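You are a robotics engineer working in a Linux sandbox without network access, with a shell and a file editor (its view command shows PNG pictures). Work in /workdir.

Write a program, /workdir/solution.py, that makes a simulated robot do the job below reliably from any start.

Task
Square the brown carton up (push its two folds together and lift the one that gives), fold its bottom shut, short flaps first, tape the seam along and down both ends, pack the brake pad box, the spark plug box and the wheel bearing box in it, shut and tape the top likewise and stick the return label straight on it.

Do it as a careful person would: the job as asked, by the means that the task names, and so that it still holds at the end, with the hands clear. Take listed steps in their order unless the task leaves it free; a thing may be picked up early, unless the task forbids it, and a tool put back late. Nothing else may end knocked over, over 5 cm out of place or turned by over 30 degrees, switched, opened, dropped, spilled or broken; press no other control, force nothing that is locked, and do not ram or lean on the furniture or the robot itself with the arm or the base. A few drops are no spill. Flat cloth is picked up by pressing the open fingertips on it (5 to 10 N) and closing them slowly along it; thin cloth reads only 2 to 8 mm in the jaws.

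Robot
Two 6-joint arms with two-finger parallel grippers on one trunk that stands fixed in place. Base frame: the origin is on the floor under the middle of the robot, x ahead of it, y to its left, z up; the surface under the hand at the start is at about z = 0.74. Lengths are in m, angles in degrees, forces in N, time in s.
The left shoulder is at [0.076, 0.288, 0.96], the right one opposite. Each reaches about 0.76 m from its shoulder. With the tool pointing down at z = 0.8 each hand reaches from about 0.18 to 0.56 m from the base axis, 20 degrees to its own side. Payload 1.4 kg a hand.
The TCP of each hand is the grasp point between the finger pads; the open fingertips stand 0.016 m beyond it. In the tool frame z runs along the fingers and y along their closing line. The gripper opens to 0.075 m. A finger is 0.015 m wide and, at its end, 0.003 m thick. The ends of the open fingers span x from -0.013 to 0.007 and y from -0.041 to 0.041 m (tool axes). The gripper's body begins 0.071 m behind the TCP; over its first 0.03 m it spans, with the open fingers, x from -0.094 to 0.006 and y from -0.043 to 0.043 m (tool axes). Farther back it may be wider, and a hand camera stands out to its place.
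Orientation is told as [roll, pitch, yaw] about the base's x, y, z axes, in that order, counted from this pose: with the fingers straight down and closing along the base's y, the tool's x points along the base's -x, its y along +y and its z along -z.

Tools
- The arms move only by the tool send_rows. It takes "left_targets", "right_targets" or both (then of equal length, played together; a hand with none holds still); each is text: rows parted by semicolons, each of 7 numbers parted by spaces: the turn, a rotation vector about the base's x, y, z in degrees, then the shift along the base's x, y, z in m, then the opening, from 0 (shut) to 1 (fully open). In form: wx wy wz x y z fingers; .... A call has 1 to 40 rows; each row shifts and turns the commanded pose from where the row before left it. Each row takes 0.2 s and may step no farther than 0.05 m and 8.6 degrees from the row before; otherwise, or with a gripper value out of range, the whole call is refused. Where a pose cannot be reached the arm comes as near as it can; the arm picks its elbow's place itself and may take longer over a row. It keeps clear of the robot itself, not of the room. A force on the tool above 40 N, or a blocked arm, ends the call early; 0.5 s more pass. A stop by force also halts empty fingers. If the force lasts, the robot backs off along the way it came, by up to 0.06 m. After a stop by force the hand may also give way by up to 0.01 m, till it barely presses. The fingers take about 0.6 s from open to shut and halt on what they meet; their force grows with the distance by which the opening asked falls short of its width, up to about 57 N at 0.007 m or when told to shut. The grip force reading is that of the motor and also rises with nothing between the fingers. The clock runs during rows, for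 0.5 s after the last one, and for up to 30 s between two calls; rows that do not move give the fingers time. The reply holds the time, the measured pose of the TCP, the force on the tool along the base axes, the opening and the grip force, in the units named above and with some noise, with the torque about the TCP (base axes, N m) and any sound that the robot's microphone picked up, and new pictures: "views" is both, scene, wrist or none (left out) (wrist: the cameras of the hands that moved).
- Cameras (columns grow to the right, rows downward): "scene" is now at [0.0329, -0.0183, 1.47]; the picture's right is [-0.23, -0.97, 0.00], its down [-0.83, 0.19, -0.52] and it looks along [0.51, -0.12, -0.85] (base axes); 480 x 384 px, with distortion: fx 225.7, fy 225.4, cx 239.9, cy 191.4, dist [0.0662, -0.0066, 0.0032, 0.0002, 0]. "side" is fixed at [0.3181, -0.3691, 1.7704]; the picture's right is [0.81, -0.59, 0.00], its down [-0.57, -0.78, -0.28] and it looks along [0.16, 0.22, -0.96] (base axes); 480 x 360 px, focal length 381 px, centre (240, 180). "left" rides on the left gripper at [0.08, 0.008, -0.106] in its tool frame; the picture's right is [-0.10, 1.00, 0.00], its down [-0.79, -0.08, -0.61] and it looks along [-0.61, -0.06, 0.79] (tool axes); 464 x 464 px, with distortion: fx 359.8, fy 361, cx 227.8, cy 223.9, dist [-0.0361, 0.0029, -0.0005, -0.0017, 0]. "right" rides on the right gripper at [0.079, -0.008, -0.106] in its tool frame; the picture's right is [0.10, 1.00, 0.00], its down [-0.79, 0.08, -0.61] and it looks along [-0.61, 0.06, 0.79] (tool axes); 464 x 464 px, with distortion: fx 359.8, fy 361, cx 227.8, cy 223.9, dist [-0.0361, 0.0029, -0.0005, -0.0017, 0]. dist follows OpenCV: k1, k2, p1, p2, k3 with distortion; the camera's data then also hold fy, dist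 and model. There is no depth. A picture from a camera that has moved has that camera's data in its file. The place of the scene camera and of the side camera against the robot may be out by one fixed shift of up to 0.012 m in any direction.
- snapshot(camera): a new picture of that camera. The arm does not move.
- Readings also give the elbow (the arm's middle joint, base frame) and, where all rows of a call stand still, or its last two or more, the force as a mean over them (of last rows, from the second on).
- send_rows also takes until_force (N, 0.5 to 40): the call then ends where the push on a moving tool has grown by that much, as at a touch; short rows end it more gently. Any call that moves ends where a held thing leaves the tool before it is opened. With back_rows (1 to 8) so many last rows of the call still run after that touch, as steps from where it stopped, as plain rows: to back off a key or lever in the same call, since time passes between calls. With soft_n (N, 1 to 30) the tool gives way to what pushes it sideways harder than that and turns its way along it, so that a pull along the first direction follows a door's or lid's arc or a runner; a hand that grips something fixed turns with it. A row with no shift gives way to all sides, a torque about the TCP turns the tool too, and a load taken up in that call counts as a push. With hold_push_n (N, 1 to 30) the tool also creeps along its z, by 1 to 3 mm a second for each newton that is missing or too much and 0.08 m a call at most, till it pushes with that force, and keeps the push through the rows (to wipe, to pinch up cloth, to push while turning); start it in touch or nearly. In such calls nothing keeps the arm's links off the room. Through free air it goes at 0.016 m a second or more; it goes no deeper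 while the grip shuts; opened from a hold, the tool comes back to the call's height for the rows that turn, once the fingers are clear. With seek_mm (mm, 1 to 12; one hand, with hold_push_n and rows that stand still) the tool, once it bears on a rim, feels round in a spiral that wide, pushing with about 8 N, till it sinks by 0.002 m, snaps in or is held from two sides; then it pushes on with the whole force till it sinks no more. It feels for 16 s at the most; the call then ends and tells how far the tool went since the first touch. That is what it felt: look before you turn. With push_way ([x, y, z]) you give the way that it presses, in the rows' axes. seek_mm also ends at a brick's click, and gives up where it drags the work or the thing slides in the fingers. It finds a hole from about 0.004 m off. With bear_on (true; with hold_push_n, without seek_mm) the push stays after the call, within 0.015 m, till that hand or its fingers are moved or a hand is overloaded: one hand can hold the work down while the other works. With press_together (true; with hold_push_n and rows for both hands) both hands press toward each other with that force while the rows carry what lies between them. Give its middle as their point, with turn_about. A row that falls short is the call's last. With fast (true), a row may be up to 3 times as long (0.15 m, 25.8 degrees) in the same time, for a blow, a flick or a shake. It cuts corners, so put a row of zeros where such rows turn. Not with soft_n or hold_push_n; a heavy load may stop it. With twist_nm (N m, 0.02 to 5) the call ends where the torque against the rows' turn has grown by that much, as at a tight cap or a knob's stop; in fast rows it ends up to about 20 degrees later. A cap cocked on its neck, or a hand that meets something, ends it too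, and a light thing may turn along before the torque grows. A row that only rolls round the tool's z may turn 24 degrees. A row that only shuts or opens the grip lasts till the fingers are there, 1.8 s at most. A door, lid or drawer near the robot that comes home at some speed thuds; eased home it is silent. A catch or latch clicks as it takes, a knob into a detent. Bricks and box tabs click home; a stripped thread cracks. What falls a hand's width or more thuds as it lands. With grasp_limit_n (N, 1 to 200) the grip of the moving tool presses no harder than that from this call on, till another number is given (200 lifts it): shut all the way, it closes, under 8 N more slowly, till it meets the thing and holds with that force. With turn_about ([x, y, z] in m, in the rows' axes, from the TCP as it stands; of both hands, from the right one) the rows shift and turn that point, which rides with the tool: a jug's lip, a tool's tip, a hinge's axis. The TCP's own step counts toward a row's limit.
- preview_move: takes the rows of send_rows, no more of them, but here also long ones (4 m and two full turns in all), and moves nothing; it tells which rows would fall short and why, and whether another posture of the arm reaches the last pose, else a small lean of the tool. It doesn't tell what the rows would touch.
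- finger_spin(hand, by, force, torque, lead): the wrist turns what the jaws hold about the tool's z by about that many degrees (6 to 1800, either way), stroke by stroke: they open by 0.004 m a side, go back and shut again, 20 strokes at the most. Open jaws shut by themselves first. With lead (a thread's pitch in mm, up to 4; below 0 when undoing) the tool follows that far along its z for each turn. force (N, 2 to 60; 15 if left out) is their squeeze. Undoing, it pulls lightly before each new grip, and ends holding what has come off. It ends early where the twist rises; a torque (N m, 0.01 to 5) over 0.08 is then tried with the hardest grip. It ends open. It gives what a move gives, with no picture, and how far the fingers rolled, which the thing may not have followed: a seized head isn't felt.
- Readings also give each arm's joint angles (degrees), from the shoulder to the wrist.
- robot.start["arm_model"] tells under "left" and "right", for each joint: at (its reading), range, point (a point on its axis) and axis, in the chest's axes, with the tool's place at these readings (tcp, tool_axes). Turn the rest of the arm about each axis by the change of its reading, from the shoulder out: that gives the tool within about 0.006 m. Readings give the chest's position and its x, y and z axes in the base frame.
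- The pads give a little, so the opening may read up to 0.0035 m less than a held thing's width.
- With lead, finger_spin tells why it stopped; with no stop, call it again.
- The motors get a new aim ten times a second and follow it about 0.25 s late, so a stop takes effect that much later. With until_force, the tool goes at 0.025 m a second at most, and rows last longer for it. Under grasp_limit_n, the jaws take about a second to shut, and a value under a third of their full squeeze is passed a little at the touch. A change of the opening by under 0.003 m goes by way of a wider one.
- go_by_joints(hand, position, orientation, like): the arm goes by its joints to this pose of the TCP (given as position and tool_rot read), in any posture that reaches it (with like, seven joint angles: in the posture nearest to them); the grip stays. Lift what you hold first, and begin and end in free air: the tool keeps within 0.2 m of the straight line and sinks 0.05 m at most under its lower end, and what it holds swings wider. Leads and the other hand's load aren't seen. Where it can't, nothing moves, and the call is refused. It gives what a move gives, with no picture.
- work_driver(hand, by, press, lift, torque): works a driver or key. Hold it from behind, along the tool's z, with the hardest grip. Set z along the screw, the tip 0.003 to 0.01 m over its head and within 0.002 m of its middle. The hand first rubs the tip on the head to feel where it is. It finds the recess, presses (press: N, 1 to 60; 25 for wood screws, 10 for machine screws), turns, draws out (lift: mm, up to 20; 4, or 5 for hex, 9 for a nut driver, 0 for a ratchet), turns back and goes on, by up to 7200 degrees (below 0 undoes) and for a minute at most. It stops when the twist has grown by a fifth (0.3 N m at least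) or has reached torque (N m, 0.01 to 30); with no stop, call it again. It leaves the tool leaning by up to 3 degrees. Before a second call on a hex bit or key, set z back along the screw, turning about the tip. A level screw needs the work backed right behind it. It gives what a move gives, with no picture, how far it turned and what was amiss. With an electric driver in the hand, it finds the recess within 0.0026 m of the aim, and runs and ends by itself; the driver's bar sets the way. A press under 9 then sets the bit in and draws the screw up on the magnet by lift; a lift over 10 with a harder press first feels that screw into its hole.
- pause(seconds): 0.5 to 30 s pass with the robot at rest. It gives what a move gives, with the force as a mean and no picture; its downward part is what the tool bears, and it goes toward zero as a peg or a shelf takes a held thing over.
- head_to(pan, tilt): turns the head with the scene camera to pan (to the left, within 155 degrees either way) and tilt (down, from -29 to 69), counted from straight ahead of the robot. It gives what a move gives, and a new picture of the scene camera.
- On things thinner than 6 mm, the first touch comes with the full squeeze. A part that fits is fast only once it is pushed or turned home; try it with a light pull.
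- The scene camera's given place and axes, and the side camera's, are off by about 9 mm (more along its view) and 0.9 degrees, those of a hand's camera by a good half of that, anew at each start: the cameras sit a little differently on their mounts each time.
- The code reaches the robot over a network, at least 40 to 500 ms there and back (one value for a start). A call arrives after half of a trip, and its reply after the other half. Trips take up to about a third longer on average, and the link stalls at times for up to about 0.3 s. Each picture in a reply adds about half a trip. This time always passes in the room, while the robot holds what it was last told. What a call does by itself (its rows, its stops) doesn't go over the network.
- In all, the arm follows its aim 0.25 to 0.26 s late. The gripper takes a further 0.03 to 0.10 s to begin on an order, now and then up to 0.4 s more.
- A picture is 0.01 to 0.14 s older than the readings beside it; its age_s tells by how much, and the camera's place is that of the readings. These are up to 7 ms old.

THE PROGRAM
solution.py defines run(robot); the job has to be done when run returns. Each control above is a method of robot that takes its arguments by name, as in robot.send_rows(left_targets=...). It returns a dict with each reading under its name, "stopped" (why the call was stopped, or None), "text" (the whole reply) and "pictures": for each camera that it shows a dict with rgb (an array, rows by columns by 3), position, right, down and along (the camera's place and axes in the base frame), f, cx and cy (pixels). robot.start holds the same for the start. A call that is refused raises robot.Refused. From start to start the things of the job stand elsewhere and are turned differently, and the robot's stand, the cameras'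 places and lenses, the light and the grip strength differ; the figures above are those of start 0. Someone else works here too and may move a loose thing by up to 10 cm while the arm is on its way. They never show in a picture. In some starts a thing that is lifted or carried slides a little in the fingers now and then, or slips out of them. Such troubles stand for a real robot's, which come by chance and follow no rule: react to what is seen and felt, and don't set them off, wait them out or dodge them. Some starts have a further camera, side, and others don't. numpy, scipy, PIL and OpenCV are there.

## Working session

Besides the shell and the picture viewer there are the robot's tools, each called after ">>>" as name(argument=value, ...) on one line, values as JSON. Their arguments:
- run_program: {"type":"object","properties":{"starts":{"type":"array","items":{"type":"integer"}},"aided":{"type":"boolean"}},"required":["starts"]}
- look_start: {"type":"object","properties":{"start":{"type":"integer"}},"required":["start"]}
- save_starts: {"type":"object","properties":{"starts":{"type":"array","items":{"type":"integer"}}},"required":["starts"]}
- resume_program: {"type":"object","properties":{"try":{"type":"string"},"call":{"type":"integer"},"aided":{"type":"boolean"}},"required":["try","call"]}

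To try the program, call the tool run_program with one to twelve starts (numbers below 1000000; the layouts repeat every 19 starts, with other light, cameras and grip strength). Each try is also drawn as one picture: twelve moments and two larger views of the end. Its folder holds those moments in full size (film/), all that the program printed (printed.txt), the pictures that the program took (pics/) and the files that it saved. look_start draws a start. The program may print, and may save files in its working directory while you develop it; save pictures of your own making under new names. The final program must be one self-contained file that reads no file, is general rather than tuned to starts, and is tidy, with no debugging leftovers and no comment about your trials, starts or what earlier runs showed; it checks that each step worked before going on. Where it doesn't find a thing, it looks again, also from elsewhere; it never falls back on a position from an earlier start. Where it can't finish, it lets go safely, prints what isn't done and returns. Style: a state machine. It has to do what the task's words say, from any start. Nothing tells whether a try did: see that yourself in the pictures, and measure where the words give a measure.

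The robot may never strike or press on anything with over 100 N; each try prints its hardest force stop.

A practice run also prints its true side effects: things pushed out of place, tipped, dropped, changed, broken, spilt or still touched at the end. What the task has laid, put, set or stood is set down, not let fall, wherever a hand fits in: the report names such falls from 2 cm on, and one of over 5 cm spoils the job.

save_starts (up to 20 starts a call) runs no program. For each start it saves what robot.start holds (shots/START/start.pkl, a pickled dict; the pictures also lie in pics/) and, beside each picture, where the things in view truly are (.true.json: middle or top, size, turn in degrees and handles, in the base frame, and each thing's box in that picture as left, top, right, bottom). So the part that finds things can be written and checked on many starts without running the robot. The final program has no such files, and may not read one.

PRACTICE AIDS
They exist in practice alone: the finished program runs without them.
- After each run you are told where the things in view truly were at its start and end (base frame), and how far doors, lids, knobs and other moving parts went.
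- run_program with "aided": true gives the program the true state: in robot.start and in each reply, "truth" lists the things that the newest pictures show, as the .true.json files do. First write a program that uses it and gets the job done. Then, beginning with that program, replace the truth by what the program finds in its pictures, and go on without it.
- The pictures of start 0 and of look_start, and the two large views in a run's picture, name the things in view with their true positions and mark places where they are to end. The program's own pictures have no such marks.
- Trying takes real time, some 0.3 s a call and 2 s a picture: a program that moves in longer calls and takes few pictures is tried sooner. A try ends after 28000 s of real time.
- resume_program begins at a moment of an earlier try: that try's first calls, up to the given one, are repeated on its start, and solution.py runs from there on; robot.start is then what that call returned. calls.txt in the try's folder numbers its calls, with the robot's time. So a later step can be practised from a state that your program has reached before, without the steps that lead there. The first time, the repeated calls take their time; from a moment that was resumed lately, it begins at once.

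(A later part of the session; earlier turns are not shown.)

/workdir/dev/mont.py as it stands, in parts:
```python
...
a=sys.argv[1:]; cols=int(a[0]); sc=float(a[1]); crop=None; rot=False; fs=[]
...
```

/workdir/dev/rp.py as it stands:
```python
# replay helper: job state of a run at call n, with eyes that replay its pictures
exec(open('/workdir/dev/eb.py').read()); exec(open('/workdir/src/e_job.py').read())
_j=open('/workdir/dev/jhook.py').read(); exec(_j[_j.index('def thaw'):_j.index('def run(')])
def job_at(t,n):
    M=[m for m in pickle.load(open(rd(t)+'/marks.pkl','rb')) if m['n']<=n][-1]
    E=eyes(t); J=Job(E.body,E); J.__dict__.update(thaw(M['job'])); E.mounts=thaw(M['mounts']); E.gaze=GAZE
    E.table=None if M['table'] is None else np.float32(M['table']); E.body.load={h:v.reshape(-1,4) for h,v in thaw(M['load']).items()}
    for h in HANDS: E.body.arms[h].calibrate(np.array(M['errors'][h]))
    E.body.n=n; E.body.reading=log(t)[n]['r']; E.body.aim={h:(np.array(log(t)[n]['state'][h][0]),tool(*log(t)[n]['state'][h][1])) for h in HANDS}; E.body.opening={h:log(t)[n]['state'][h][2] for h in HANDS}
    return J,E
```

```bash
cd /workdir; cat src/c_model.py; cat dev/j.sh; cat dev/rl.py
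```

```text
# ---------------------------------------------------------------- the carton

LENGTH, WIDTH, HEIGHT, FLAP, CARD = 0.24, 0.17, 0.101, 0.085, 0.004


class Carton:
    """The squared carton. Its axes run along the seam, across it, and toward the end that is worked on."""

    def __init__(self, centre, axes, flaps=(0, 0, 0, 0), legs=True):
        self.centre, self.axes, self.flaps, self.legs = centre, axes, list(flaps), legs

    def at(self, *local):
        return self.centre + self.axes @ vec(*local)

    def hinge(self, i):
        """Middle of a flap's hinge, the way out from its wall, and half its length; 0 and 1 are the short flaps."""
        sign, long = 1 - 2 * (i % 2), i > 1
        out = sign * self.axes[:, int(long)]
        middle = self.centre + out * (WIDTH if long else LENGTH) / 2 + self.axes[:, 2] * (HEIGHT / 2 - (0 if long else CARD))
        return middle, out, (LENGTH if long else WIDTH - 2 * CARD) / 2

    def flap_axes(self, i, angle):
        """The way from hinge to edge of a flap that is folded by angle, and the normal of its outer face."""
        out, up, a = self.hinge(i)[1], self.axes[:, 2], math.radians(angle)
        return up * math.cos(a) - out * math.sin(a), out * math.cos(a) + up * math.sin(a)

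    def flap_block(self, i, angle):
        middle, _, half = self.hinge(i)
        along, normal = self.flap_axes(i, angle)
        return Block(middle + along * FLAP / 2, np.column_stack([along, normal, np.cross(along, normal)]), vec(FLAP / 2, CARD / 2, half))

    def trunk(self):
        legs = FLAP if self.legs else 0
        return Block(self.at(0, 0, -legs / 2), self.axes, vec(LENGTH + CARD, WIDTH + CARD, HEIGHT + CARD + legs) / 2)

    def walls(self):
        _, _, half = self.trunk()
        depth = self.trunk().centre
        return [Block(depth + s * self.axes[:, k] * (half[k] - CARD / 2), self.axes, np.where(np.arange(3) == k, CARD / 2, half))
                for k in (0, 1) for s in (1, -1)]

    def blocks(self, hollow=False, without=()):
        flaps = [self.flap_block(i, a) for i, a in enumerate(self.flaps) if i not in without]
        return flaps + (self.walls() if hollow else [self.trunk()])

    def plates(self, shear=0.0):
        """The flaps, walls and legs or floor as the cameras see them, with the end walls out of square by shear."""
        up, ends, flaps, rest = self.axes[:, 2], self.axes @ yawed(shear), [], []
        for i, angle in enumerate(np.radians(self.flaps)):
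            sign, span, drop = 1 - 2 * (i % 2), LENGTH if i > 1 else WIDTH, HEIGHT / 2 - CARD * (i < 2)
            out = sign * (self.axes[:, 1] if i > 1 else ends[:, 0])
            middle = self.centre + sign * (ends[:, 1] * WIDTH if i > 1 else self.axes[:, 0] * LENGTH) / 2
            wall = np.column_stack([up, out, np.cross(up, out)])
            flap, half = wall @ yawed(-math.degrees(angle)), vec(FLAP, CARD, span - 2 * CARD) / 2
            flaps.append(Block(middle + up * drop + flap @ (half * (1, 1, 0)), flap, half))
            rest.append(Block(middle + out * CARD / 2, wall, vec(HEIGHT, CARD, span) / 2))
            rest += [Block(middle + out * CARD / 2 - up * (drop + FLAP / 2), wall, half)] * self.legs
        return flaps + rest + [Block(self.at(0, 0, -HEIGHT / 2), self.axes, vec(LENGTH, WIDTH, CARD) / 2)] * (not self.legs)

    def hull(self):
        """One block round all of it."""
        rise = FLAP * math.cos(math.radians(min(min(self.flaps), 90)))
        centre, axes, half = self.trunk()
        return Block(centre + axes[:, 2] * rise / 2, axes, half + Z * rise / 2)

    def moved(self, centre, axes):
        return Carton(centre, axes, self.flaps, self.legs)

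    def settled(self, x, y, axes):
        """The carton with these axes, resting on the table at (x, y)."""
        trial = self.moved(vec(x, y, 0), axes)
        centre, _, half = trial.hull()
        return self.moved(vec(x, y, TABLE - centre[2] + np.abs(axes[2]) @ half), axes)

    def way_to(self, goal, count, lift):
        """Poses on the way to goal that stay that far above the table."""
        swing, way = turn_of(goal.axes @ self.axes.T), []
        for k in np.linspace(0, 1, count):
            low = self.settled(*(self.centre + k * (goal.centre - self.centre))[:2], turn(k * swing) @ self.axes)
            way.append(low.moved(low.centre + lift * Z, low.axes))
        return [self] + way + [goal]

    def touching(self, i, angle, R, radius, station=0.0):
        """Where the fingertips are when fingers with axes R lie against the outer face of a flap."""
        along, normal = self.flap_axes(i, angle)
        outline = (FINGER_OUTLINE - TIP * Z) @ R.T
        standoff = np.where(radius + outline @ along <= FLAP, CARD / 2 - outline @ normal, -1).max()
        return self.hinge(i)[0] + station * self.axes[:, int(i < 2)] + radius * along + standoff * normal

    def end_on(self, i, tilt):
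        """Tool axes that lean in over an end wall, with the jaws across the seam."""
        out = self.hinge(i)[1]
        z = -Z * math.cos(math.radians(tilt)) - out * math.sin(math.radians(tilt))
        y = np.cross(out, Z)
        return np.column_stack([np.cross(y, z), y, z])


def finger_outline():
    """Points along the edges of the shut fingers, in tool axes."""
    z, knots = np.linspace(TIP, -0.06, 26), [-TIP, 0.002, 0.018, 0.035, 0.06]
    back = np.interp(-z, knots, [-0.010, -0.021, -0.038, -0.056, -0.086])
    thick = np.interp(-z, knots, [0.003, 0.008, 0.013, 0.021, 0.036])
    return np.vstack([np.column_stack([x + 0 * z, s * k * thick, z]) for x, k in ((back, 0.8), (0.006, 1)) for s in (1, -1)])


FINGER_OUTLINE = finger_outline()
Blank = namedtuple('Blank', 'fold axes angle')
Blank.__doc__ = """The carton before it is square: the middle of its left fold on the table, axes with x from the right
fold to the left one, and the angle by which its narrow walls have risen."""


def blank_block(blank):
    lean, rise = WIDTH * math.cos(math.radians(blank.angle)), WIDTH * math.sin(math.radians(blank.angle)) + 0.008
    left, right = max(0, -lean), -LENGTH - max(0, lean)
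    return Block(blank.fold + blank.axes @ vec((left + right) / 2, 0, rise / 2), blank.axes, vec(left - right, HEIGHT + 2 * FLAP, rise) / 2)


def blank_plates(blank):
    """The four walls, each with its flaps."""
    rising = blank.axes @ turn(blank.angle * Y)
    low, rise = blank.fold + CARD / 2 * Z, -WIDTH * rising[:, 0]
    along, over = -LENGTH * blank.axes[:, 0], CARD * rising[:, 2] * math.cos(math.radians(blank.angle))
    wide, narrow = vec(LENGTH, HEIGHT + 2 * FLAP + 0.002, CARD) / 2, vec(WIDTH, HEIGHT + 2 * FLAP - 0.006, CARD) / 2
    return [Block(low + along / 2, blank.axes, wide), Block(low + along + rise / 2, rising, narrow),
            Block(low + over + rise / 2, rising, narrow), Block(low + over + rise + along / 2, blank.axes, wide)]


def nudged(pose, x):
    """A pose shifted by x[0] and x[1] on the table and turned by x[2] degrees."""
    return pose[0] + vec(x[0], x[1], 0), yawed(x[2]) @ pose[1]


# ---------------------------------------------------------------- the other things

BOXES = {'spark': vec(0.09, 0.048, 0.026) / 2, 'brake': vec(0.105, 0.054, 0.034) / 2, 'bearing': vec(0.054, 0.054, 0.024) / 2}
FEEDER, LABEL, STAND = vec(0.118, 0.12, 0.075) / 2, vec(0.114, 0.076, 0.0004) / 2, vec(0.193, 0.42, 0.265) / 2


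def standing(half, pose):
    """The block of that size that stands on the table at a pose."""
    return Block(vec(pose[0][0], pose[0][1], TABLE + half[2]), pose[1], half)


def label_on(feeder):
    """The label on its feeder; it juts out toward the feeder's -x."""
    return Block(feeder.centre + feeder.axes @ vec(-0.026, 0, FEEDER[2]), feeder.axes, LABEL)


def label_pinch(axes, dip, flip):
    """Tool axes that reach along the x of these axes, dipping by that angle, with the jaws above and below the label."""
    z = vec(math.cos(math.radians(dip)), 0, -math.sin(math.radians(dip)))
    return axes @ np.column_stack([flip * Y, np.cross(z, flip * Y), z])


def sheet_on(stand):
    return Block(stand.centre - 0.03 * stand.axes[:, 0], stand.axes @ turn(25 * Y), vec(0.001, STAND[1], 0.146))


ROLLER, GUN_MIDDLE, GUN_WEIGHT = vec(0.103, -0.058, 0), vec(-0.0365, -0.0085, 0), 3.6
GUN_SPHERES = np.array([(0.03 * math.cos(a), 0.03 * math.sin(a), 0, 0.033) for a in np.arange(6) * math.pi / 3]
                       + [(0.105, -0.058, w, 0.013) for w in (-0.015, 0.015)] + [(0.07, -0.035, 0, 0.028)]
                       + [(u, -0.027, 0, 0.017) for u in (-0.12, -0.145, -0.172)])


def gun_blocks(gun):
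    """A gun's pose is its hub, and axes with x from the handle to the head and z along the hub."""
    return [Block(gun[0] + gun[1] @ vec(0.03, -0.005, 0), gun[1], vec(0.087, 0.062, 0.029)),
            Block(gun[0] + gun[1] @ vec(-0.124, -0.027, 0), gun[1], vec(0.064, 0.011, 0.017))]


def disc(centre, axes, radius, half_height, sides):
    """Blocks that make up a regular prism."""
    half = vec(radius, radius * math.tan(math.pi / sides), half_height)
    return [Block(centre, axes @ yawed(angle), half) for angle in np.arange(0, 180, 360 / sides)]


def gun_handle(gun):
    return Block(gun[0] + gun[1] @ vec(-0.124, -0.027, 0), gun[1], vec(0.064, 0.0095, 0.015))


def gun_red_parts(gun):
    """The handle and the upper cap of the hub, as the gun lies on either side."""
    return [gun_handle(gun)] + disc(gun[0] + 0.024 * Z, gun[1], 0.0365, 0.001, 12)


def gun_grasp(pitch, backward):
    """The tool's pose in the gun's axes."""
    return vec(-0.09, -0.027, -0.004), tool(0, -pitch, 0) @ yawed(180 * backward)


def gun_rolling(roller, way, lean):
    """The gun upright on its roller, its handle leaning by that many degrees along the way."""
    along = -Z * math.cos(math.radians(lean)) - way * math.sin(math.radians(lean))
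    hub = np.cross(Z, way)
    axes = np.column_stack([along, np.cross(hub, along), hub])
    return roller - axes @ ROLLER, axes
#!/bin/bash
# j.sh TRY CALL [STOP states] | j.sh - START [STOP]; PY="python appended", job state = last mark <= CALL
cd /workdir; t=$1; c=$2; echo "STOP='''$3'''.split()" > /tmp/st.py
if [ $t = - ]; then a=$c; else python3 dev/st.py $t $c >> /tmp/st.py; a="$t $c"
python3 -c "
import pickle,glob;print('JOB=%r'%[m for m in pickle.load(open(glob.glob('runs/${t}*/marks.pkl')[0],'rb')) if m['n']<=$c][-1])" >> /tmp/st.py; fi
echo "STEP=[]; CAMS='side'; $PY" > /tmp/e.py
cat src/a_geo.py src/b_body.py src/c_model.py src/d_view.py src/d_eyes.py src/e_job.py dev/hook.py /tmp/st.py dev/jhook.py /tmp/e.py dev/xroute.py dev/xstep.py $EXTRA > solution.py
python3 -m pyflakes solution.py 2>/dev/null | grep -i undefined
python3 -c "compile(open('solution.py').read(),'s','exec')"
exec(open('/workdir/dev/rp.py').read())
t,a,b=sys.argv[1],int(sys.argv[2]),int(sys.argv[3])
J,E=job_at(t,a); K=J.carton; B=E.body
for n in range(a,b+1):
    e=log(t).get(n)
    if e is None or e['name']!='send_rows': continue
    B.reading=e['r']; g=compose(B.pose('right'),invert(J.grasp)); tx=e['r']['text']
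    print(n,((K.axes.T@(g[0]+g[1]@ROLLER-K.centre)-0.053*Z)*1e3).round().astype(int),'al %.0f'%math.degrees(math.atan2(-g[1][:,0]@K.axes[:,0],-g[1][2,0])),'hub',(K.axes.T@g[1][:,2]).round(2)[[0,2]],'F',(K.axes.T@B.force('right')).round().astype(int),'L',((K.axes.T@(B.tip('left')-K.centre)-0.053*Z)*1e3).round().astype(int),(K.axes.T@B.force('left')).round().astype(int),tx.split('heard:')[1].split('\n')[0] if 'heard' in tx else '')
```

```bash
cd /workdir; cat src/a_geo.py; ls dev; cat dev/rp.py; cat dev/jdev.py 2>/dev/null | head -150
```

```text
import math
import re
from collections import Counter, namedtuple
from contextlib import suppress
from functools import reduce

import cv2
import numpy as np
from scipy.optimize import least_squares
from scipy.spatial.transform import Rotation

X, Y, Z = np.eye(3)
HANDS = ('left', 'right')
SIDE = {'left': 1, 'right': -1}
OTHER = {'left': 'right', 'right': 'left'}
DOWN = np.diag([-1.0, 1.0, -1.0])
TIP = 0.016


# ---------------------------------------------------------------- geometry

def vec(*values):
    return np.array(values, float)


def unit(v):
    return v / np.linalg.norm(v, axis=-1, keepdims=True)


def turn(degrees):
    """The rotation matrix of a rotation vector given in degrees."""
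    return Rotation.from_rotvec(np.radians(degrees)).as_matrix()


def turn_of(R):
    return np.degrees(Rotation.from_matrix(R).as_rotvec())


def yawed(degrees):
    return turn(degrees * Z)


def heading(v):
    return math.degrees(math.atan2(v[1], v[0]))


def wrap(degrees, period=360.0):
    return (degrees + period / 2) % period - period / 2


def tool(roll, pitch, yaw):
    """The tool's axes (as columns) for an orientation as the robot tells it."""
    return Rotation.from_euler('xyz', [roll, pitch, yaw], degrees=True).as_matrix() @ DOWN


def behind(tip, R):
    """The TCP that puts the fingertips at tip."""
    return tip - TIP * R[..., 2]


def compose(a, b):
    return a[0] + a[1] @ b[0], a[1] @ b[1]


def invert(a):
    return -a[1].T @ a[0], a[1].T


Block = namedtuple('Block', 'centre axes half')


def distance_to(points, block):
    """Signed distance of points from a block."""
    d = np.abs((points - block.centre) @ block.axes) - block.half
    return np.linalg.norm(np.maximum(d, 0), axis=-1) + np.minimum(d.max(-1), 0)


def outline(block):
    """Eighty points round a block's middle plane."""
    k = np.linspace(-1, 1, 20)
    rim = np.vstack([np.c_[k, 0 * k + s, 0 * k] for s in (1, -1)] + [np.c_[0 * k + s, k, 0 * k] for s in (1, -1)])
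    return block.centre + (rim * block.half) @ block.axes.T


def block_spheres(half):
    return np.array([(*((half - 0.012) * (i, j, k)), 0.015) for i in (-1, 0, 1) for j in (-1, 1) for k in (-1, 1)])


# ---------------------------------------------------------------- the arms

def hand_spheres(opening):
    """Spheres (x, y, z, radius) that cover the gripper, in tool axes. The fingertips come first."""
    gap = 0.0375 * opening
    finger = [(-0.007, 0.001, 0.012, 0.004), (0.002, 0.001, 0.012, 0.004), (-0.017, 0.003, -0.002, 0.005),
              (0.001, 0.003, -0.002, 0.005), (-0.032, 0.005, -0.018, 0.007), (-0.016, 0.005, -0.018, 0.007),
              (0.0, 0.006, -0.018, 0.007), (-0.048, 0.008, -0.035, 0.009), (-0.025, 0.009, -0.035, 0.01),
              (-0.003, 0.011, -0.035, 0.011), (-0.072, 0.016, -0.058, 0.014), (-0.04, 0.018, -0.057, 0.016),
              (-0.007, 0.02, -0.057, 0.016)]
    spheres = [(x, s * (gap + y), z, r) for x, y, z, r in finger for s in (1, -1)]
    spheres += [(x, y, -0.083, 0.016) for x in (-0.08, -0.044, -0.008) for y in (-0.029, 0, 0.029)]
    spheres += [(-0.044, 0, z, 0.034) for z in (-0.11, -0.14, -0.17)]
    spheres += [(x, 0, -0.117, 0.009) for x in (0.005, 0.02, 0.035, 0.05, 0.065)] + [(0.087, 0, -0.113, 0.021)]
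    return np.array(spheres)


class Arm:
    """Closed-form kinematics of one arm, derived from the model that the robot gives.

    Angles (radians): heading, lean of the upper arm, elbow, wrist pitch, wrist swing and wrist roll.
    """
    JOINTS = [0, 1, 3, 4, 5, 6]
    STIFFNESS = vec(80, 80, 80, 12, 12, 12)
    MOST_LEAD = 0.047

    def __init__(self, model, chest):
        at, span, point, axis = (np.array(model[k], float)[self.JOINTS] for k in ('at', 'range', 'point', 'axis'))
        point, tcp, R = point + chest, np.array(model['tcp']) + chest, np.array(model['tool_axes']).T
        reach = np.linalg.lstsq(np.column_stack([R[:, 2], -axis[4]]), point[4] - point[5], rcond=None)[0][0]
        wrist = point[5] + reach * R[:, 2]
        self.base = vec(point[0][0], point[0][1], point[1][2])
        self.offset = np.linalg.norm(point[1] - self.base)
        self.links = np.linalg.norm([point[2] - point[1], point[3] - point[2], wrist - point[3]], axis=1)
        self.wrist = R.T @ (wrist - tcp)
        q = self.angles(tcp, R)[0]
        sense = np.sign((self.chain(q)[3] * axis).sum(1))
        self.limits = np.sort(q[:, None] + sense[:, None] * np.radians(span - at[:, None]), axis=1)
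        self.errors = np.zeros(6)

    def calibrate(self, errors):
        """Note by how much the joints truly stand beyond their readings."""
        self.limits, self.errors = self.limits + (errors - self.errors)[:, None], errors

    def true(self, pose):
        return self.chain(self.angles(*pose)[0] + self.errors)[:2]

    def told(self, pose):
        return self.chain(self.angles(*pose)[0] - self.errors)[:2]

    def angles(self, p, R):
        """The joint angles for TCP poses, and the length that the arm has to spare there."""
        w = p + R @ self.wrist - self.base
        yaw = np.arctan2(w[..., 1], w[..., 0])
        out = np.stack([np.cos(yaw), np.sin(yaw), 0 * yaw], -1)
        z = R[..., 2]
        swing = np.arcsin(np.clip((z * np.cross(Z, out)).sum(-1), -1, 1))
        pitch = np.arctan2((z * out).sum(-1), -z[..., 2])
        hinge = -out * np.cos(pitch)[..., None] - Z * np.sin(pitch)[..., None]
        roll = np.arctan2((hinge * R[..., 1]).sum(-1), (hinge * R[..., 0]).sum(-1))
        a, b, c = self.links
        r = np.hypot(w[..., 0], w[..., 1]) - self.offset - c * np.sin(pitch)
        h = w[..., 2] + c * np.cos(pitch)
        far = np.hypot(r, h)
        lean = np.arctan2(r, h) - np.arccos(np.clip((a * a + far * far - b * b) / (2 * a * far), -1, 1))
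        elbow = np.pi - np.arccos(np.clip((a * a + b * b - far * far) / (2 * a * b), -1, 1))
        return np.stack([yaw, lean, elbow, np.pi - pitch - lean - elbow, swing, roll], -1), a + b - far

    def room(self, p, R):
        """Degrees left to the nearest joint limit; below zero, the pose is out of reach."""
        q, spare = self.angles(p, R)
        to_limit = np.degrees(np.minimum(q - self.limits[:, 0], self.limits[:, 1] - q)).min(-1)
        return np.minimum(np.minimum(to_limit, spare * 1500), 80 - np.degrees(np.abs(q[..., 4])))

    def eased(self, p, R):
        """The nearest pose that keeps off the limits of the wrist and of the reach; it keeps the place if it can."""
        for _ in range(8):
            q, spare = self.angles(p, R)
            within = np.clip(q, self.limits[:, 0] + 0.04, self.limits[:, 1] - 0.04)
            if spare < 0.004:
                points = self.chain(q)[2]
                p = p + (0.0045 - spare) * unit(points[1] - points[3])
            elif np.abs(q - within).max() > 0.002:
                R = self.chain(within)[1]
            else:
                break
        return self.chain(within)[:2] if spare >= 0.004 else (p, R)

    def chain(self, q):
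        """TCP, tool axes, and a point and the axis of each joint."""
        yaw, lean, elbow, bend, swing, roll = (q[..., i, None] for i in range(6))
        out = np.cos(yaw) * X + np.sin(yaw) * Y
        across = np.cross(Z, out)
        pitch = np.pi - bend - lean - elbow
        shoulder = self.base + self.offset * out
        middle = shoulder + self.links[0] * (np.sin(lean) * out + np.cos(lean) * Z)
        end = middle + self.links[1] * (np.sin(lean + elbow) * out + np.cos(lean + elbow) * Z)
        link = np.sin(pitch) * out - np.cos(pitch) * Z
        wrist = end + self.links[2] * link
        z = np.cos(swing) * link + np.sin(swing) * across
        hinge = -np.cos(pitch) * out - np.sin(pitch) * Z
        x = np.cos(roll) * hinge - np.sin(roll) * np.cross(z, hinge)
        R = np.stack([x, np.cross(z, x), z], -1)
        points = np.stack([self.base + 0 * out, shoulder, middle, end, wrist, wrist], -2)
        return wrist - R @ self.wrist, R, points, np.stack([Z + 0 * out, across, across, across, -hinge, -z], -2)

    def pushing(self, p, R, loads):
        """The command under which the soft arm rests at (p, R) while it exerts these (point, force) loads.

        The loads are scaled down where the command would lead so far that the arm would count as blocked.
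        """
        q = self.angles(p, R)[0]
        _, _, points, axes = self.chain(q)
        give = sum(np.cross(axes, at - points) @ force for at, force in loads) / self.STIFFNESS
        lead = np.linalg.norm(self.chain(q + give)[0] - p) - 0.0036 * np.linalg.norm(sum(force for _, force in loads))
        return self.chain(q + give * self.MOST_LEAD / max(lead, self.MOST_LEAD))[:2]

    def spheres(self, q, carried):
        """Centres and radii of spheres that cover the arm and what is fixed to its tool."""
        p, R, points, axes = self.chain(q)
        _, shoulder, middle, end, wrist, _ = (points[..., i, :] for i in range(6))
        top = axes[..., 4, :]
        links = [wrist + 0.04 * top, wrist + 0.07 * top, end + 0.05 * top, end]
        links += [middle + k * (end - middle) for k in (0.8, 0.6, 0.4, 0.2, 0.0)]
        links += [shoulder + k * (middle - shoulder) for k in (0.75, 0.5, 0.25, 0.0)]
        on_tool = p[..., None, :] + carried[:, :3] @ np.swapaxes(R, -1, -2)
        radii = np.r_[carried[:, 3], 0.036, 0.036, 0.032, 0.045, [0.043] * 4, 0.06, [0.045] * 3, 0.06]
        return np.concatenate([on_tool, np.stack(links, -2)], -2), radii
aik.py
b.sh
base.py
cal1.py
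cal2.py
cal3.py
cam.py
cart.py
dry.py
dry2.py
eb.py
gun.py
hook.py
j.sh
jhook.py
kin.py
last.sh
lay.py
layouts.json
lg.py
lib.py
mk.sh
mont.py
off.py
ops.py
ops2.py
ops3.py
ops4.py
probe.py
rl.py
rollp.py
rp.py
rs.sh
st.py
stages.py
truth.py
x0.py
x1.py
x10.py
x2.py
x3.py
x4.py
x5.py
x6.py
x7.py
x8.py
x9.py
xroute.py
xslip.py
xstep.py
y1.py
y2.py
y3.py
y4.py
y5.py
# replay helper: job state of a run at call n, with eyes that replay its pictures
exec(open('/workdir/dev/eb.py').read()); exec(open('/workdir/src/e_job.py').read())
_j=open('/workdir/dev/jhook.py').read(); exec(_j[_j.index('def thaw'):_j.index('def run(')])
def job_at(t,n):
    M=[m for m in pickle.load(open(rd(t)+'/marks.pkl','rb')) if m['n']<=n][-1]
    E=eyes(t); J=Job(E.body,E); J.__dict__.update(thaw(M['job'])); E.mounts=thaw(M['mounts']); E.gaze=GAZE
    E.table=None if M['table'] is None else np.float32(M['table']); E.body.load={h:v.reshape(-1,4) for h,v in thaw(M['load']).items()}
    for h in HANDS: E.body.arms[h].calibrate(np.array(M['errors'][h]))
    E.body.n=n; E.body.reading=log(t)[n]['r']; E.body.aim={h:(np.array(log(t)[n]['state'][h][0]),tool(*log(t)[n]['state'][h][1])) for h in HANDS}; E.body.opening={h:log(t)[n]['state'][h][2] for h in HANDS}
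    return J,E
```

```bash
cd /workdir; cat dev/jhook.py; cat dev/hook.py; cat dev/xstep.py
```

```text
import base64, traceback
DRY='dry' in sys.argv[0]
def freeze(o):
    if isinstance(o,Carton): return ('$C',o.centre.tolist(),o.axes.tolist(),[float(v) for v in o.flaps],o.legs)
    if isinstance(o,np.ndarray): return ('$A',o.tolist())
    if hasattr(o,'_fields'): return ('$N',type(o).__name__,[freeze(v) for v in o])
    if isinstance(o,dict): return {k:freeze(v) for k,v in o.items()}
    if isinstance(o,(list,tuple)): return type(o)(freeze(v) for v in o)
    return o.item() if isinstance(o,np.generic) else o
def thaw(o):
    if isinstance(o,tuple) and o and isinstance(o[0],str) and o[0][:1]=='$':
        return Carton(np.array(o[1]),np.array(o[2]),o[3],o[4]) if o[0]=='$C' else np.array(o[1]) if o[0]=='$A' else globals()[o[1]](*thaw(o[2]))
    if isinstance(o,dict): return {k:thaw(v) for k,v in o.items()}
    if isinstance(o,(list,tuple)): return type(o)(thaw(v) for v in o)
    return o
def run(robot):
    b=Dev(robot,globals().get('STATE')); job=Job(b,Eyes(b)); state='survey'; marks=[]; b.job=job
    if 'JOB' in globals():
        state=JOB['state']; job.__dict__.update(thaw(JOB['job'])); b.load={h:v.reshape(-1,4) for h,v in thaw(JOB['load']).items()}; job.eyes.gaze=GAZE; job.eyes.mounts=thaw(JOB['mounts']); job.eyes.table=np.float32(JOB['table']); [b.arms[h].calibrate(np.array(JOB['errors'][h])) for h in HANDS]; b.random=np.random.default_rng(JOB['n'])
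    try:
        for _ in range(120):
            marks.append(dict(n=b.n,state=state,job=freeze({k:v for k,v in job.__dict__.items() if k not in('body','eyes','failures','visits')}),load=freeze(b.load),mounts=freeze(job.eyes.mounts),table=None if job.eyes.table is None else job.eyes.table.tolist(),errors={h:b.arms[h].errors.tolist() for h in HANDS}))
            if len(marks)<2 or marks[-2]['state']!=state: print('##',b.n,state)
            if state in STOP or not hasattr(job,state) or sum(m['state']==state for m in marks[-9:])>7 or job.visits['recover']>globals().get('MAXREC',4): break
            state=job.step(state)
    finally: b.flush(); pickle.dump(marks,open('marks.pkl','wb'))
if DRY: Body.lags=lambda *a: False

NAMES={'stand':('leaflet',90),'feeder':('label feeder',90),'spark':('spark plug box',180),'brake':('brake pad box',180),'bearing':('wheel bearing box',90)}
def versus(job):
    T={**{t['name']:t for t in job.body.robot.start.get('truth') or []},**job.body.truth()}; out=[]
    L=[(n,b.centre,heading(b.axes[:,0]),*NAMES[n]) for n,b in job.things.items()]
    if job.gun: L.append(('gun',job.gun[0]+job.gun[1]@GUN_MIDDLE,heading(job.gun[1][:,0]),'red tape gun',360))
    if job.blank: L.append(('blank',job.blank.fold-0.12*job.blank.axes[:,0],heading(-job.blank.axes[:,0]),'brown carton',360))
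    print('   vs',*['%s %s %.0f'%(n,((c-T[tn]['centre'])[:2]*1000).round().astype(int),wrap(hd-T[tn]['yaw'],per)) for n,c,hd,tn,per in L if tn in T],sep='|')
_sa=Job.see_all
def see_all(s,v): _sa(s,v); s.eyes.mounts['scene'].any() and versus(s)
Job.see_all=see_all

_sc=Job.see_carton
def see_carton(s):
    try: c=_sc(s)
    finally:
        T=s.body.truth(); t=T.get('brown carton',{})
    fl=' '.join('%s %.0f'%(''.join(w[0] for w in n.split()[2:]),t['now']) for n,t in T.items() if 'now' in t and abs(t['now'])>2.5)
    if t: print('   K',s.body.n,(c.centre[:2]*1e3).round().astype(int),round(heading(c.axes[:,0])),np.round(c.flaps).astype(int),'| true',(np.array(t['centre'][:2])*1e3).round().astype(int),round(t['yaw']),fl)
    return c
Job.see_carton=see_carton

_T=Trouble.__init__
def _ti(s,*a):
    Exception.__init__(s,*a); s.where=[f.name+':%d'%f.lineno for f in traceback.extract_stack()[-4:-1]]
Trouble.__init__=_ti
Trouble.__str__=lambda s:'%s %s'%(s.args[0][:150],s.where)
import pickle, sys, time
np.set_printoptions(precision=4,suppress=True,linewidth=200)
A=vec
def R2rpy(R): return Rotation.from_matrix(R@DOWN).as_euler('xyz',degrees=True)
class Dev(Body):
    def __init__(s,robot,state=None):
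        if state and 'arm_model' not in robot.start:
            robot.start['arm_model']=ARM
        Body.__init__(s,robot); s.log=[]; s.n=0; s.last=robot.start
        if state:
            s.aim={h:(np.array(state[h][0]),tool(*state[h][1])) for h in HANDS}; s.opening={h:state[h][2] for h in HANDS}; s.n=state['n']
    def state(s):
        d={h:([round(float(v),5) for v in s.aim[h][0]],[round(float(v),3) for v in R2rpy(s.aim[h][1])],float(s.opening[h])) for h in HANDS}; d['n']=s.n
        return d
    def call(s,name,**k):
        if s.log: s.log[-1]['state']=s.state()
        r=Body.call(s,name,**k); s.n+=1; s.last=r
        if 'heard' in r.get('text',''): print('   >>',s.n,r['text'].split('heard')[1].split('\n')[0])
        s.log.append(dict(n=s.n,name=name,state=s.state(),r={k:v for k,v in s.reading.items() if k!='pictures'},pics={c:{a:b for a,b in p.items() if a!='rgb'} for c,p in r['pictures'].items()}))
        for c,p in r['pictures'].items(): cv2.imwrite('c%03d_%s.png'%(s.n,c),np.ascontiguousarray(p['rgb'][:,:,::-1]))
        return r
    def flush(s):
        if s.log: s.log[-1]['state']=s.state()
        pickle.dump(s.log,open('log.pkl','wb'))
    def truth(s): return {t['name']:t for t in s.last.get('truth') or []}
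    def rep(s,tag='',cam='scene'):
        for c in cam.split(): s.call('snapshot',camera=c)
        T=s.truth(); c=T.get('brown carton',{})
        print(s.n,tag,'Fl',s.force('left').round(),'Fr',s.force('right').round(),c.get('centre'),c.get('yaw'),c.get('tilt'),'|',' '.join('%s %.0f'%(''.join(w[0] for w in n.split()[2:]),t['now']) for n,t in T.items() if 'now' in t and 'back wall' not in n and abs(t['now'])>2.5))
        for n,t in T.items():
            if ('tape' in n or 'strip' in n) and 'gun' not in n: print(t)
def run(robot):
    b=Dev(robot,globals().get('STATE'))
    try: exp(b)
    except Trouble as e: print('TROUBLE',b.n,e,[v for k,v in b.last.items() if 'reach' in k])
    finally: b.flush()
def seq(L): return {h:[w[h] for w in L] for h in L[0]}
ARM={'left': {'at': [35.11, 22.28, 0.0, 83.17, 74.2, 90.71, 34.28], 'range': [[-148.0, 173.0], [-88.0, 118.0], [0.0, 0.0], [2.0, 175.0], [-88.0, 88.0], [2.0, 178.0], [-118.0, 118.0]], 'point': [[0.06, 0.3, -0.0409], [0.0763, 0.2885, 0.0], [0.0763, 0.2885, 0.0], [0.1582, 0.2309, 0.2443], [0.3645, 0.0859, 0.2368], [0.3972, 0.0629, 0.1631], [0.3653, 0.0859, 0.1275]], 'axis': [[0.0, 0.0, -1.0], [0.5752, 0.818, 0.0], [0.0, 0.0, 0.0], [0.5752, 0.818, 0.0], [0.5752, 0.818, 0.0], [0.818, -0.5752, 0.006], [-0.012, -0.0068, 0.9999]], 'slides': [False, False, False, False, False, False, False], 'tcp': [0.3229, 0.0874, -0.004], 'tool_axes': [[-0.9998, 0.0145, -0.0119], [0.0144, 0.9999, 0.0069], [0.012, 0.0068, -0.9999]]}, 'right': {'at': [8.15, 2.92, 0.0, 107.4, 69.72, 90.65, 7.78], 'range': [[-148.0, 173.0], [-88.0, 118.0], [0.0, 0.0], [2.0, 175.0], [-88.0, 88.0], [2.0, 178.0], [-118.0, 118.0]], 'point': [[0.06, -0.3, -0.0409], [0.0798, -0.2971, 0.0], [0.0798, -0.2971, 0.0], [0.0931, -0.2952, 0.2637], [0.3412, -0.2597, 0.2348],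 [0.3802, -0.2541, 0.1608], [0.3412, -0.2601, 0.1255]], 'axis': [[0.0, 0.0, 1.0], [-0.1417, 0.9899, 0.0], [0.0, 0.0, 0.0], [-0.1417, 0.9899, 0.0], [-0.1417, 0.9899, 0.0], [-0.9899, -0.1417, 0.0006], [0.001, -0.0113, -0.9999]], 'slides': [False, False, False, False, False, False, False], 'tcp': [0.2973, -0.2619, -0.0055], 'tool_axes': [[-1.0, -0.0064, -0.0009], [-0.0064, 0.9999, -0.0113], [0.001, -0.0113, -0.9999]]}}
_follow=Body.follow
def follow(s,paths,**k):
    fr=sys._getframe(1).f_code.co_name
    if fr in STEP and not DRY:
        P={h:[p] if isinstance(p,tuple) else p for h,p in paths.items()}
        for i in range(max(map(len,P.values()))):
            _follow(s,{h:p[min(i,len(p)-1)] for h,p in P.items()},**k)
            for c in CAMS.split() if s.n>=globals().get('FROM',0) else (): s.call('snapshot',camera=c)
            T=s.truth(); c=T.get('brown carton',{})
            print(s.n,*['%s %s F %s'%(h[0],*((s.tip(h).round(3),s.force(h).round()) if fr!='roll' else (rollpos(s),(s.job.carton.axes.T@s.force(h)).round()))) for h in P],c.get('centre'),c.get('yaw'),c.get('tilt'),' '.join('%s %.0f'%(''.join(w[0] for w in n.split()[2:]),t['now']) for n,t in T.items() if 'now' in t and abs(t['now'])>2.5))
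    else: _follow(s,paths,**k)
Body.follow=follow
def rollpos(s):
    g=compose(s.pose('right'),invert(s.job.grasp)); K=s.job.carton; return '%s al %.0f'%((K.axes.T@(g[0]+g[1]@ROLLER-K.centre)-0.053*Z).round(3),math.degrees(math.atan2(-g[1][:,0]@K.axes[:,0],-g[1][2,0])))
```

```bash
cd /workdir; python3 dev/rl.py 088 277 319; ls runs/088*/; ls runs/088*/film
```

```text
277 [-171    9  -61] al -22 hub [0.03 0.04] F [-5  0 -3] L [97  1  0] [ 6  0 18] 
278 [-173    4  -56] al -21 hub [0.02 0.01] F [-4 -1 -3] L [97  1  0] [ 6  0 17] 
279 [-170    1  -49] al -21 hub [0.02 0.  ] F [-5 -1 -3] L [97  1  0] [ 5  1 18] 
280 [-169   -1  -48] al -20 hub [ 0.01 -0.01] F [-3 -1 -3] L [97  1  0] [ 6  0 18] 
281 [-139   -3  -39] al -20 hub [-0.02 -0.03] F [-8  1 -2] L [97  1  0] [ 7  1 19]  rip
282 [-138   -5  -42] al -20 hub [-0.   -0.03] F [-8  0 -3] L [97  1  0] [ 6  1 20] 
283 [-137   -3  -40] al -20 hub [ 0.   -0.01] F [-5  1 -7] L [97  1  0] [ 6  0 19]  rip
284 [-137   -1  -26] al -20 hub [ 0.01 -0.01] F [-5 -1 -7] L [97  1  0] [ 6  1 19] 
285 [-137   -1  -12] al -20 hub [ 0.01 -0.01] F [-5  0 -6] L [97  1  0] [ 7 -1 18]  rip
286 [-132   -5    8] al -16 hub [-0.   -0.03] F [-4 -1 -1] L [97  1  0] [ 6  0 18] 
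287 [-123   -2   10] al -12 hub [-0.01 -0.02] F [-3  0 -2] L [97  1  0] [ 6 -1 18] 
288 [-122   -1   18] al -2 hub [-0.01 -0.01] F [-2  0 -2] L [97  1  0] [ 6  0 18] 
289 [-119    0   20] al 7 hub [-0.01 -0.01] F [-2 -1 -2] L [97  1  0] [ 6 -1 19] 
290 [-107    0   18] al 14 hub [-0.   -0.01] F [-2 -1 -2] L [97  1  0] [ 6  0 19] 
291 [-109    1    8] al 17 hub [ 0.01 -0.01] F [-1  0  4] L [97  1  0] [ 6  0 17]  rip
292 [-100   -1    8] al 18 hub [ 0.   -0.01] F [-3  0  3] L [97  1  0] [ 7  0 18]  rip
293 [-79  -5   9] al 18 hub [-0.01 -0.01] F [-2 -1  3] L [97  1  0] [ 6 -1 19]  rip
294 [-52  -3   9] al 16 hub [-0.01 -0.02] F [-2 -1  1] L [97  1  0] [ 6  0 19] 
295 [-34  -3   9] al 16 hub [-0.01 -0.01] F [-2 -1  3] L [97  1  0] [ 7 -1 19]  rip
296 [-33  -2   9] al 16 hub [ 0.   -0.02] F [-2  1  2] L [115   0  27] [-2  0  1] 
297 [-32  -2   9] al 16 hub [ 0.   -0.02] F [-2 -1  3] L [ 76 -70  29] [2 1 0] 
298 [-32  -2   9] al 16 hub [ 0.   -0.02] F [-2 -1  2] L [ 70 -69  -1] [ 0  1 12] 
299 [-3  0  9] al 20 hub [-0.01 -0.01] F [-1  0  2] L [ 69 -69  -1] [ 0  1 13]  rip
300 [15 -2  9] al 27 hub [-0.01 -0.02] F [0 0 3] L [ 69 -69  -1] [ 0  1 13] 
301 [35  2  9] al 32 hub [-0.02 -0.  ] F [-1  0  1] L [ 69 -69  -1] [ 0  1 13]  rip
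302 [57  2  9] al 36 hub [-0.01 -0.  ] F [-1  1  2] L [ 69 -69  -1] [ 0  0 12]  rip
303 [84 -3  8] al 41 hub [-0.01 -0.02] F [-1 -1  2] L [ 69 -69  -1] [ 1  1 13]  rip
304 [101   0   7] al 48 hub [-0.01 -0.01] F [-2 -1  2] L [ 69 -69  -1] [ 0  0 12]  rip
305 [113   0   9] al 52 hub [-0.01 -0.01] F [-2  0 -5] L [ 69 -69  -1] [ 0  0 13] 
306 [132  -2   5] al 55 hub [-0.02 -0.01] F [-2  1 -5] L [ 69 -69  -1] [ 1  1 13] 
307 [141  -4   4] al 59 hub [-0.01 -0.01] F [-2  1 -5] L [ 69 -69  -1] [ 0  0 13] 
308 [144  -6  -1] al 60 hub [-0.   -0.03] F [ 0  0 -3] L [ 69 -69  -1] [ 1  0 13] 
309 [123   6   2] al 65 hub [ 0.03 -0.01] F [ 4  1 -2] L [ 69 -69  -1] [ 0  0 12] 
310 [119   6  -1] al 66 hub [ 0.02 -0.01] F [5 0 1] L [ 68 -69  -1] [ 0 -1 12] 
311 [108   8  -3] al 70 hub [0.01 0.01] F [7 2 5] L [ 68 -69  -1] [ 0  1 12] 
312 [109  10 -49] al 65 hub [0.02 0.01] F [ 2  0 -4] L [ 68 -69  -1] [ 0 -1 13] 
313 [110   0 -56] al 53 hub [ 0.02 -0.02] F [ 2  0 -4] L [ 68 -69  -1] [ 0  0 14] 
314 [110   1 -60] al 43 hub [-0.   -0.01] F [ 1  0 -5] L [ 68 -69  -1] [ 1  0 13] 
315 [112   1 -60] al 35 hub [-0.01 -0.02] F [ 2  0 -4] L [ 68 -69  -1] [ 1  2 12]  snap
316 [151  -6 -58] al 23 hub [-0.05 -0.03] F [ 1  0 -5] L [ 68 -69  -1] [ 0  1 13] 
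317 [165  -6 -53] al 15 hub [-0.02 -0.03] F [ 0  0 -6] L [ 68 -69  -1] [ 0  1 13] 
318 [179  -3 -56] al 8 hub [-0.   -0.02] F [ 0  0 -5] L [ 68 -69  -1] [ 0 -1 13] 
319 [207  -1 -49] al 6 hub [-0.03 -0.02] F [-2  0 -6] L [ 68 -69  -1] [ 0  1 13] 
c176_scene.png
c178_right.png
c187_right.png
c192_scene.png
c194_right.png
c204_scene.png
c206_right.png
c254_right.png
c261_scene.png
c262_scene.png
c264_right.png
c274_scene.png
c276_right.png
c324_right.png
c329_scene.png
c330_scene.png
c332_left.png
c334_right.png
c337_scene.png
c346_scene.png
c347_scene.png
c349_right.png
c359_scene.png
c361_right.png
c409_right.png
c414_scene.png
c415_scene.png
c417_left.png
c419_right.png
c425_scene.png
calls.txt
film
film.png
log.pkl
marks.pkl
pics
printed.txt
solution.py
00_400s.png
01_400s.png
02_446s.png
03_471s.png
04_525s.png
05_559s.png
06_623s.png
07_661s.png
08_679s.png
09_741s.png
10_791s.png
11_817s.png
```

```bash
cd /workdir; cat dev/mont.py; python3 - <<'E'
import cv2,numpy as np,glob
d=glob.glob('runs/088*')[0]
ims=[cv2.imread(f'{d}/{n}.png') for n in ('c276_right','c332_left','c334_right')]
s=cv2.imread(f'{d}/c330_scene.png')[120:300,150:330]; s=cv2.resize(s,(464,464),interpolation=cv2.INTER_CUBIC)
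cv2.imwrite('v/a.png',np.vstack([np.hstack([ims[0],s]),np.hstack(ims[1:])]))
E
```

```text
import sys,glob,os
from PIL import Image,ImageDraw
# usage: mont.py cols scale [crop=l,t,r,b] [rot] files...
a=sys.argv[1:]; cols=int(a[0]); sc=float(a[1]); crop=None; rot=False; fs=[]
for x in a[2:]:
    if x.startswith('crop='): crop=tuple(map(int,x[5:].split(',')))
    elif x=='rot': rot=True
    else: fs.append(x)
ims=[]
for f in fs:
    m=Image.open(f).convert('RGB')
    if rot and ('left' in f or 'right' in f): m=m.rotate(180)
    if crop: m=m.crop(crop)
    m=m.resize((int(m.width*sc),int(m.height*sc)),Image.LANCZOS)
    ImageDraw.Draw(m).text((3,3),os.path.basename(f)[:-4],fill=(255,255,0)); ims.append(m)
w=max(m.width for m in ims); h=max(m.height for m in ims)
W=Image.new('RGB',(w*min(cols,len(ims)),h*((len(ims)+cols-1)//cols)))
for i,m in enumerate(ims): W.paste(m,((i%cols)*w,(i//cols)*h))
W.save('/workdir/v/a.png'); print(W.size)
```

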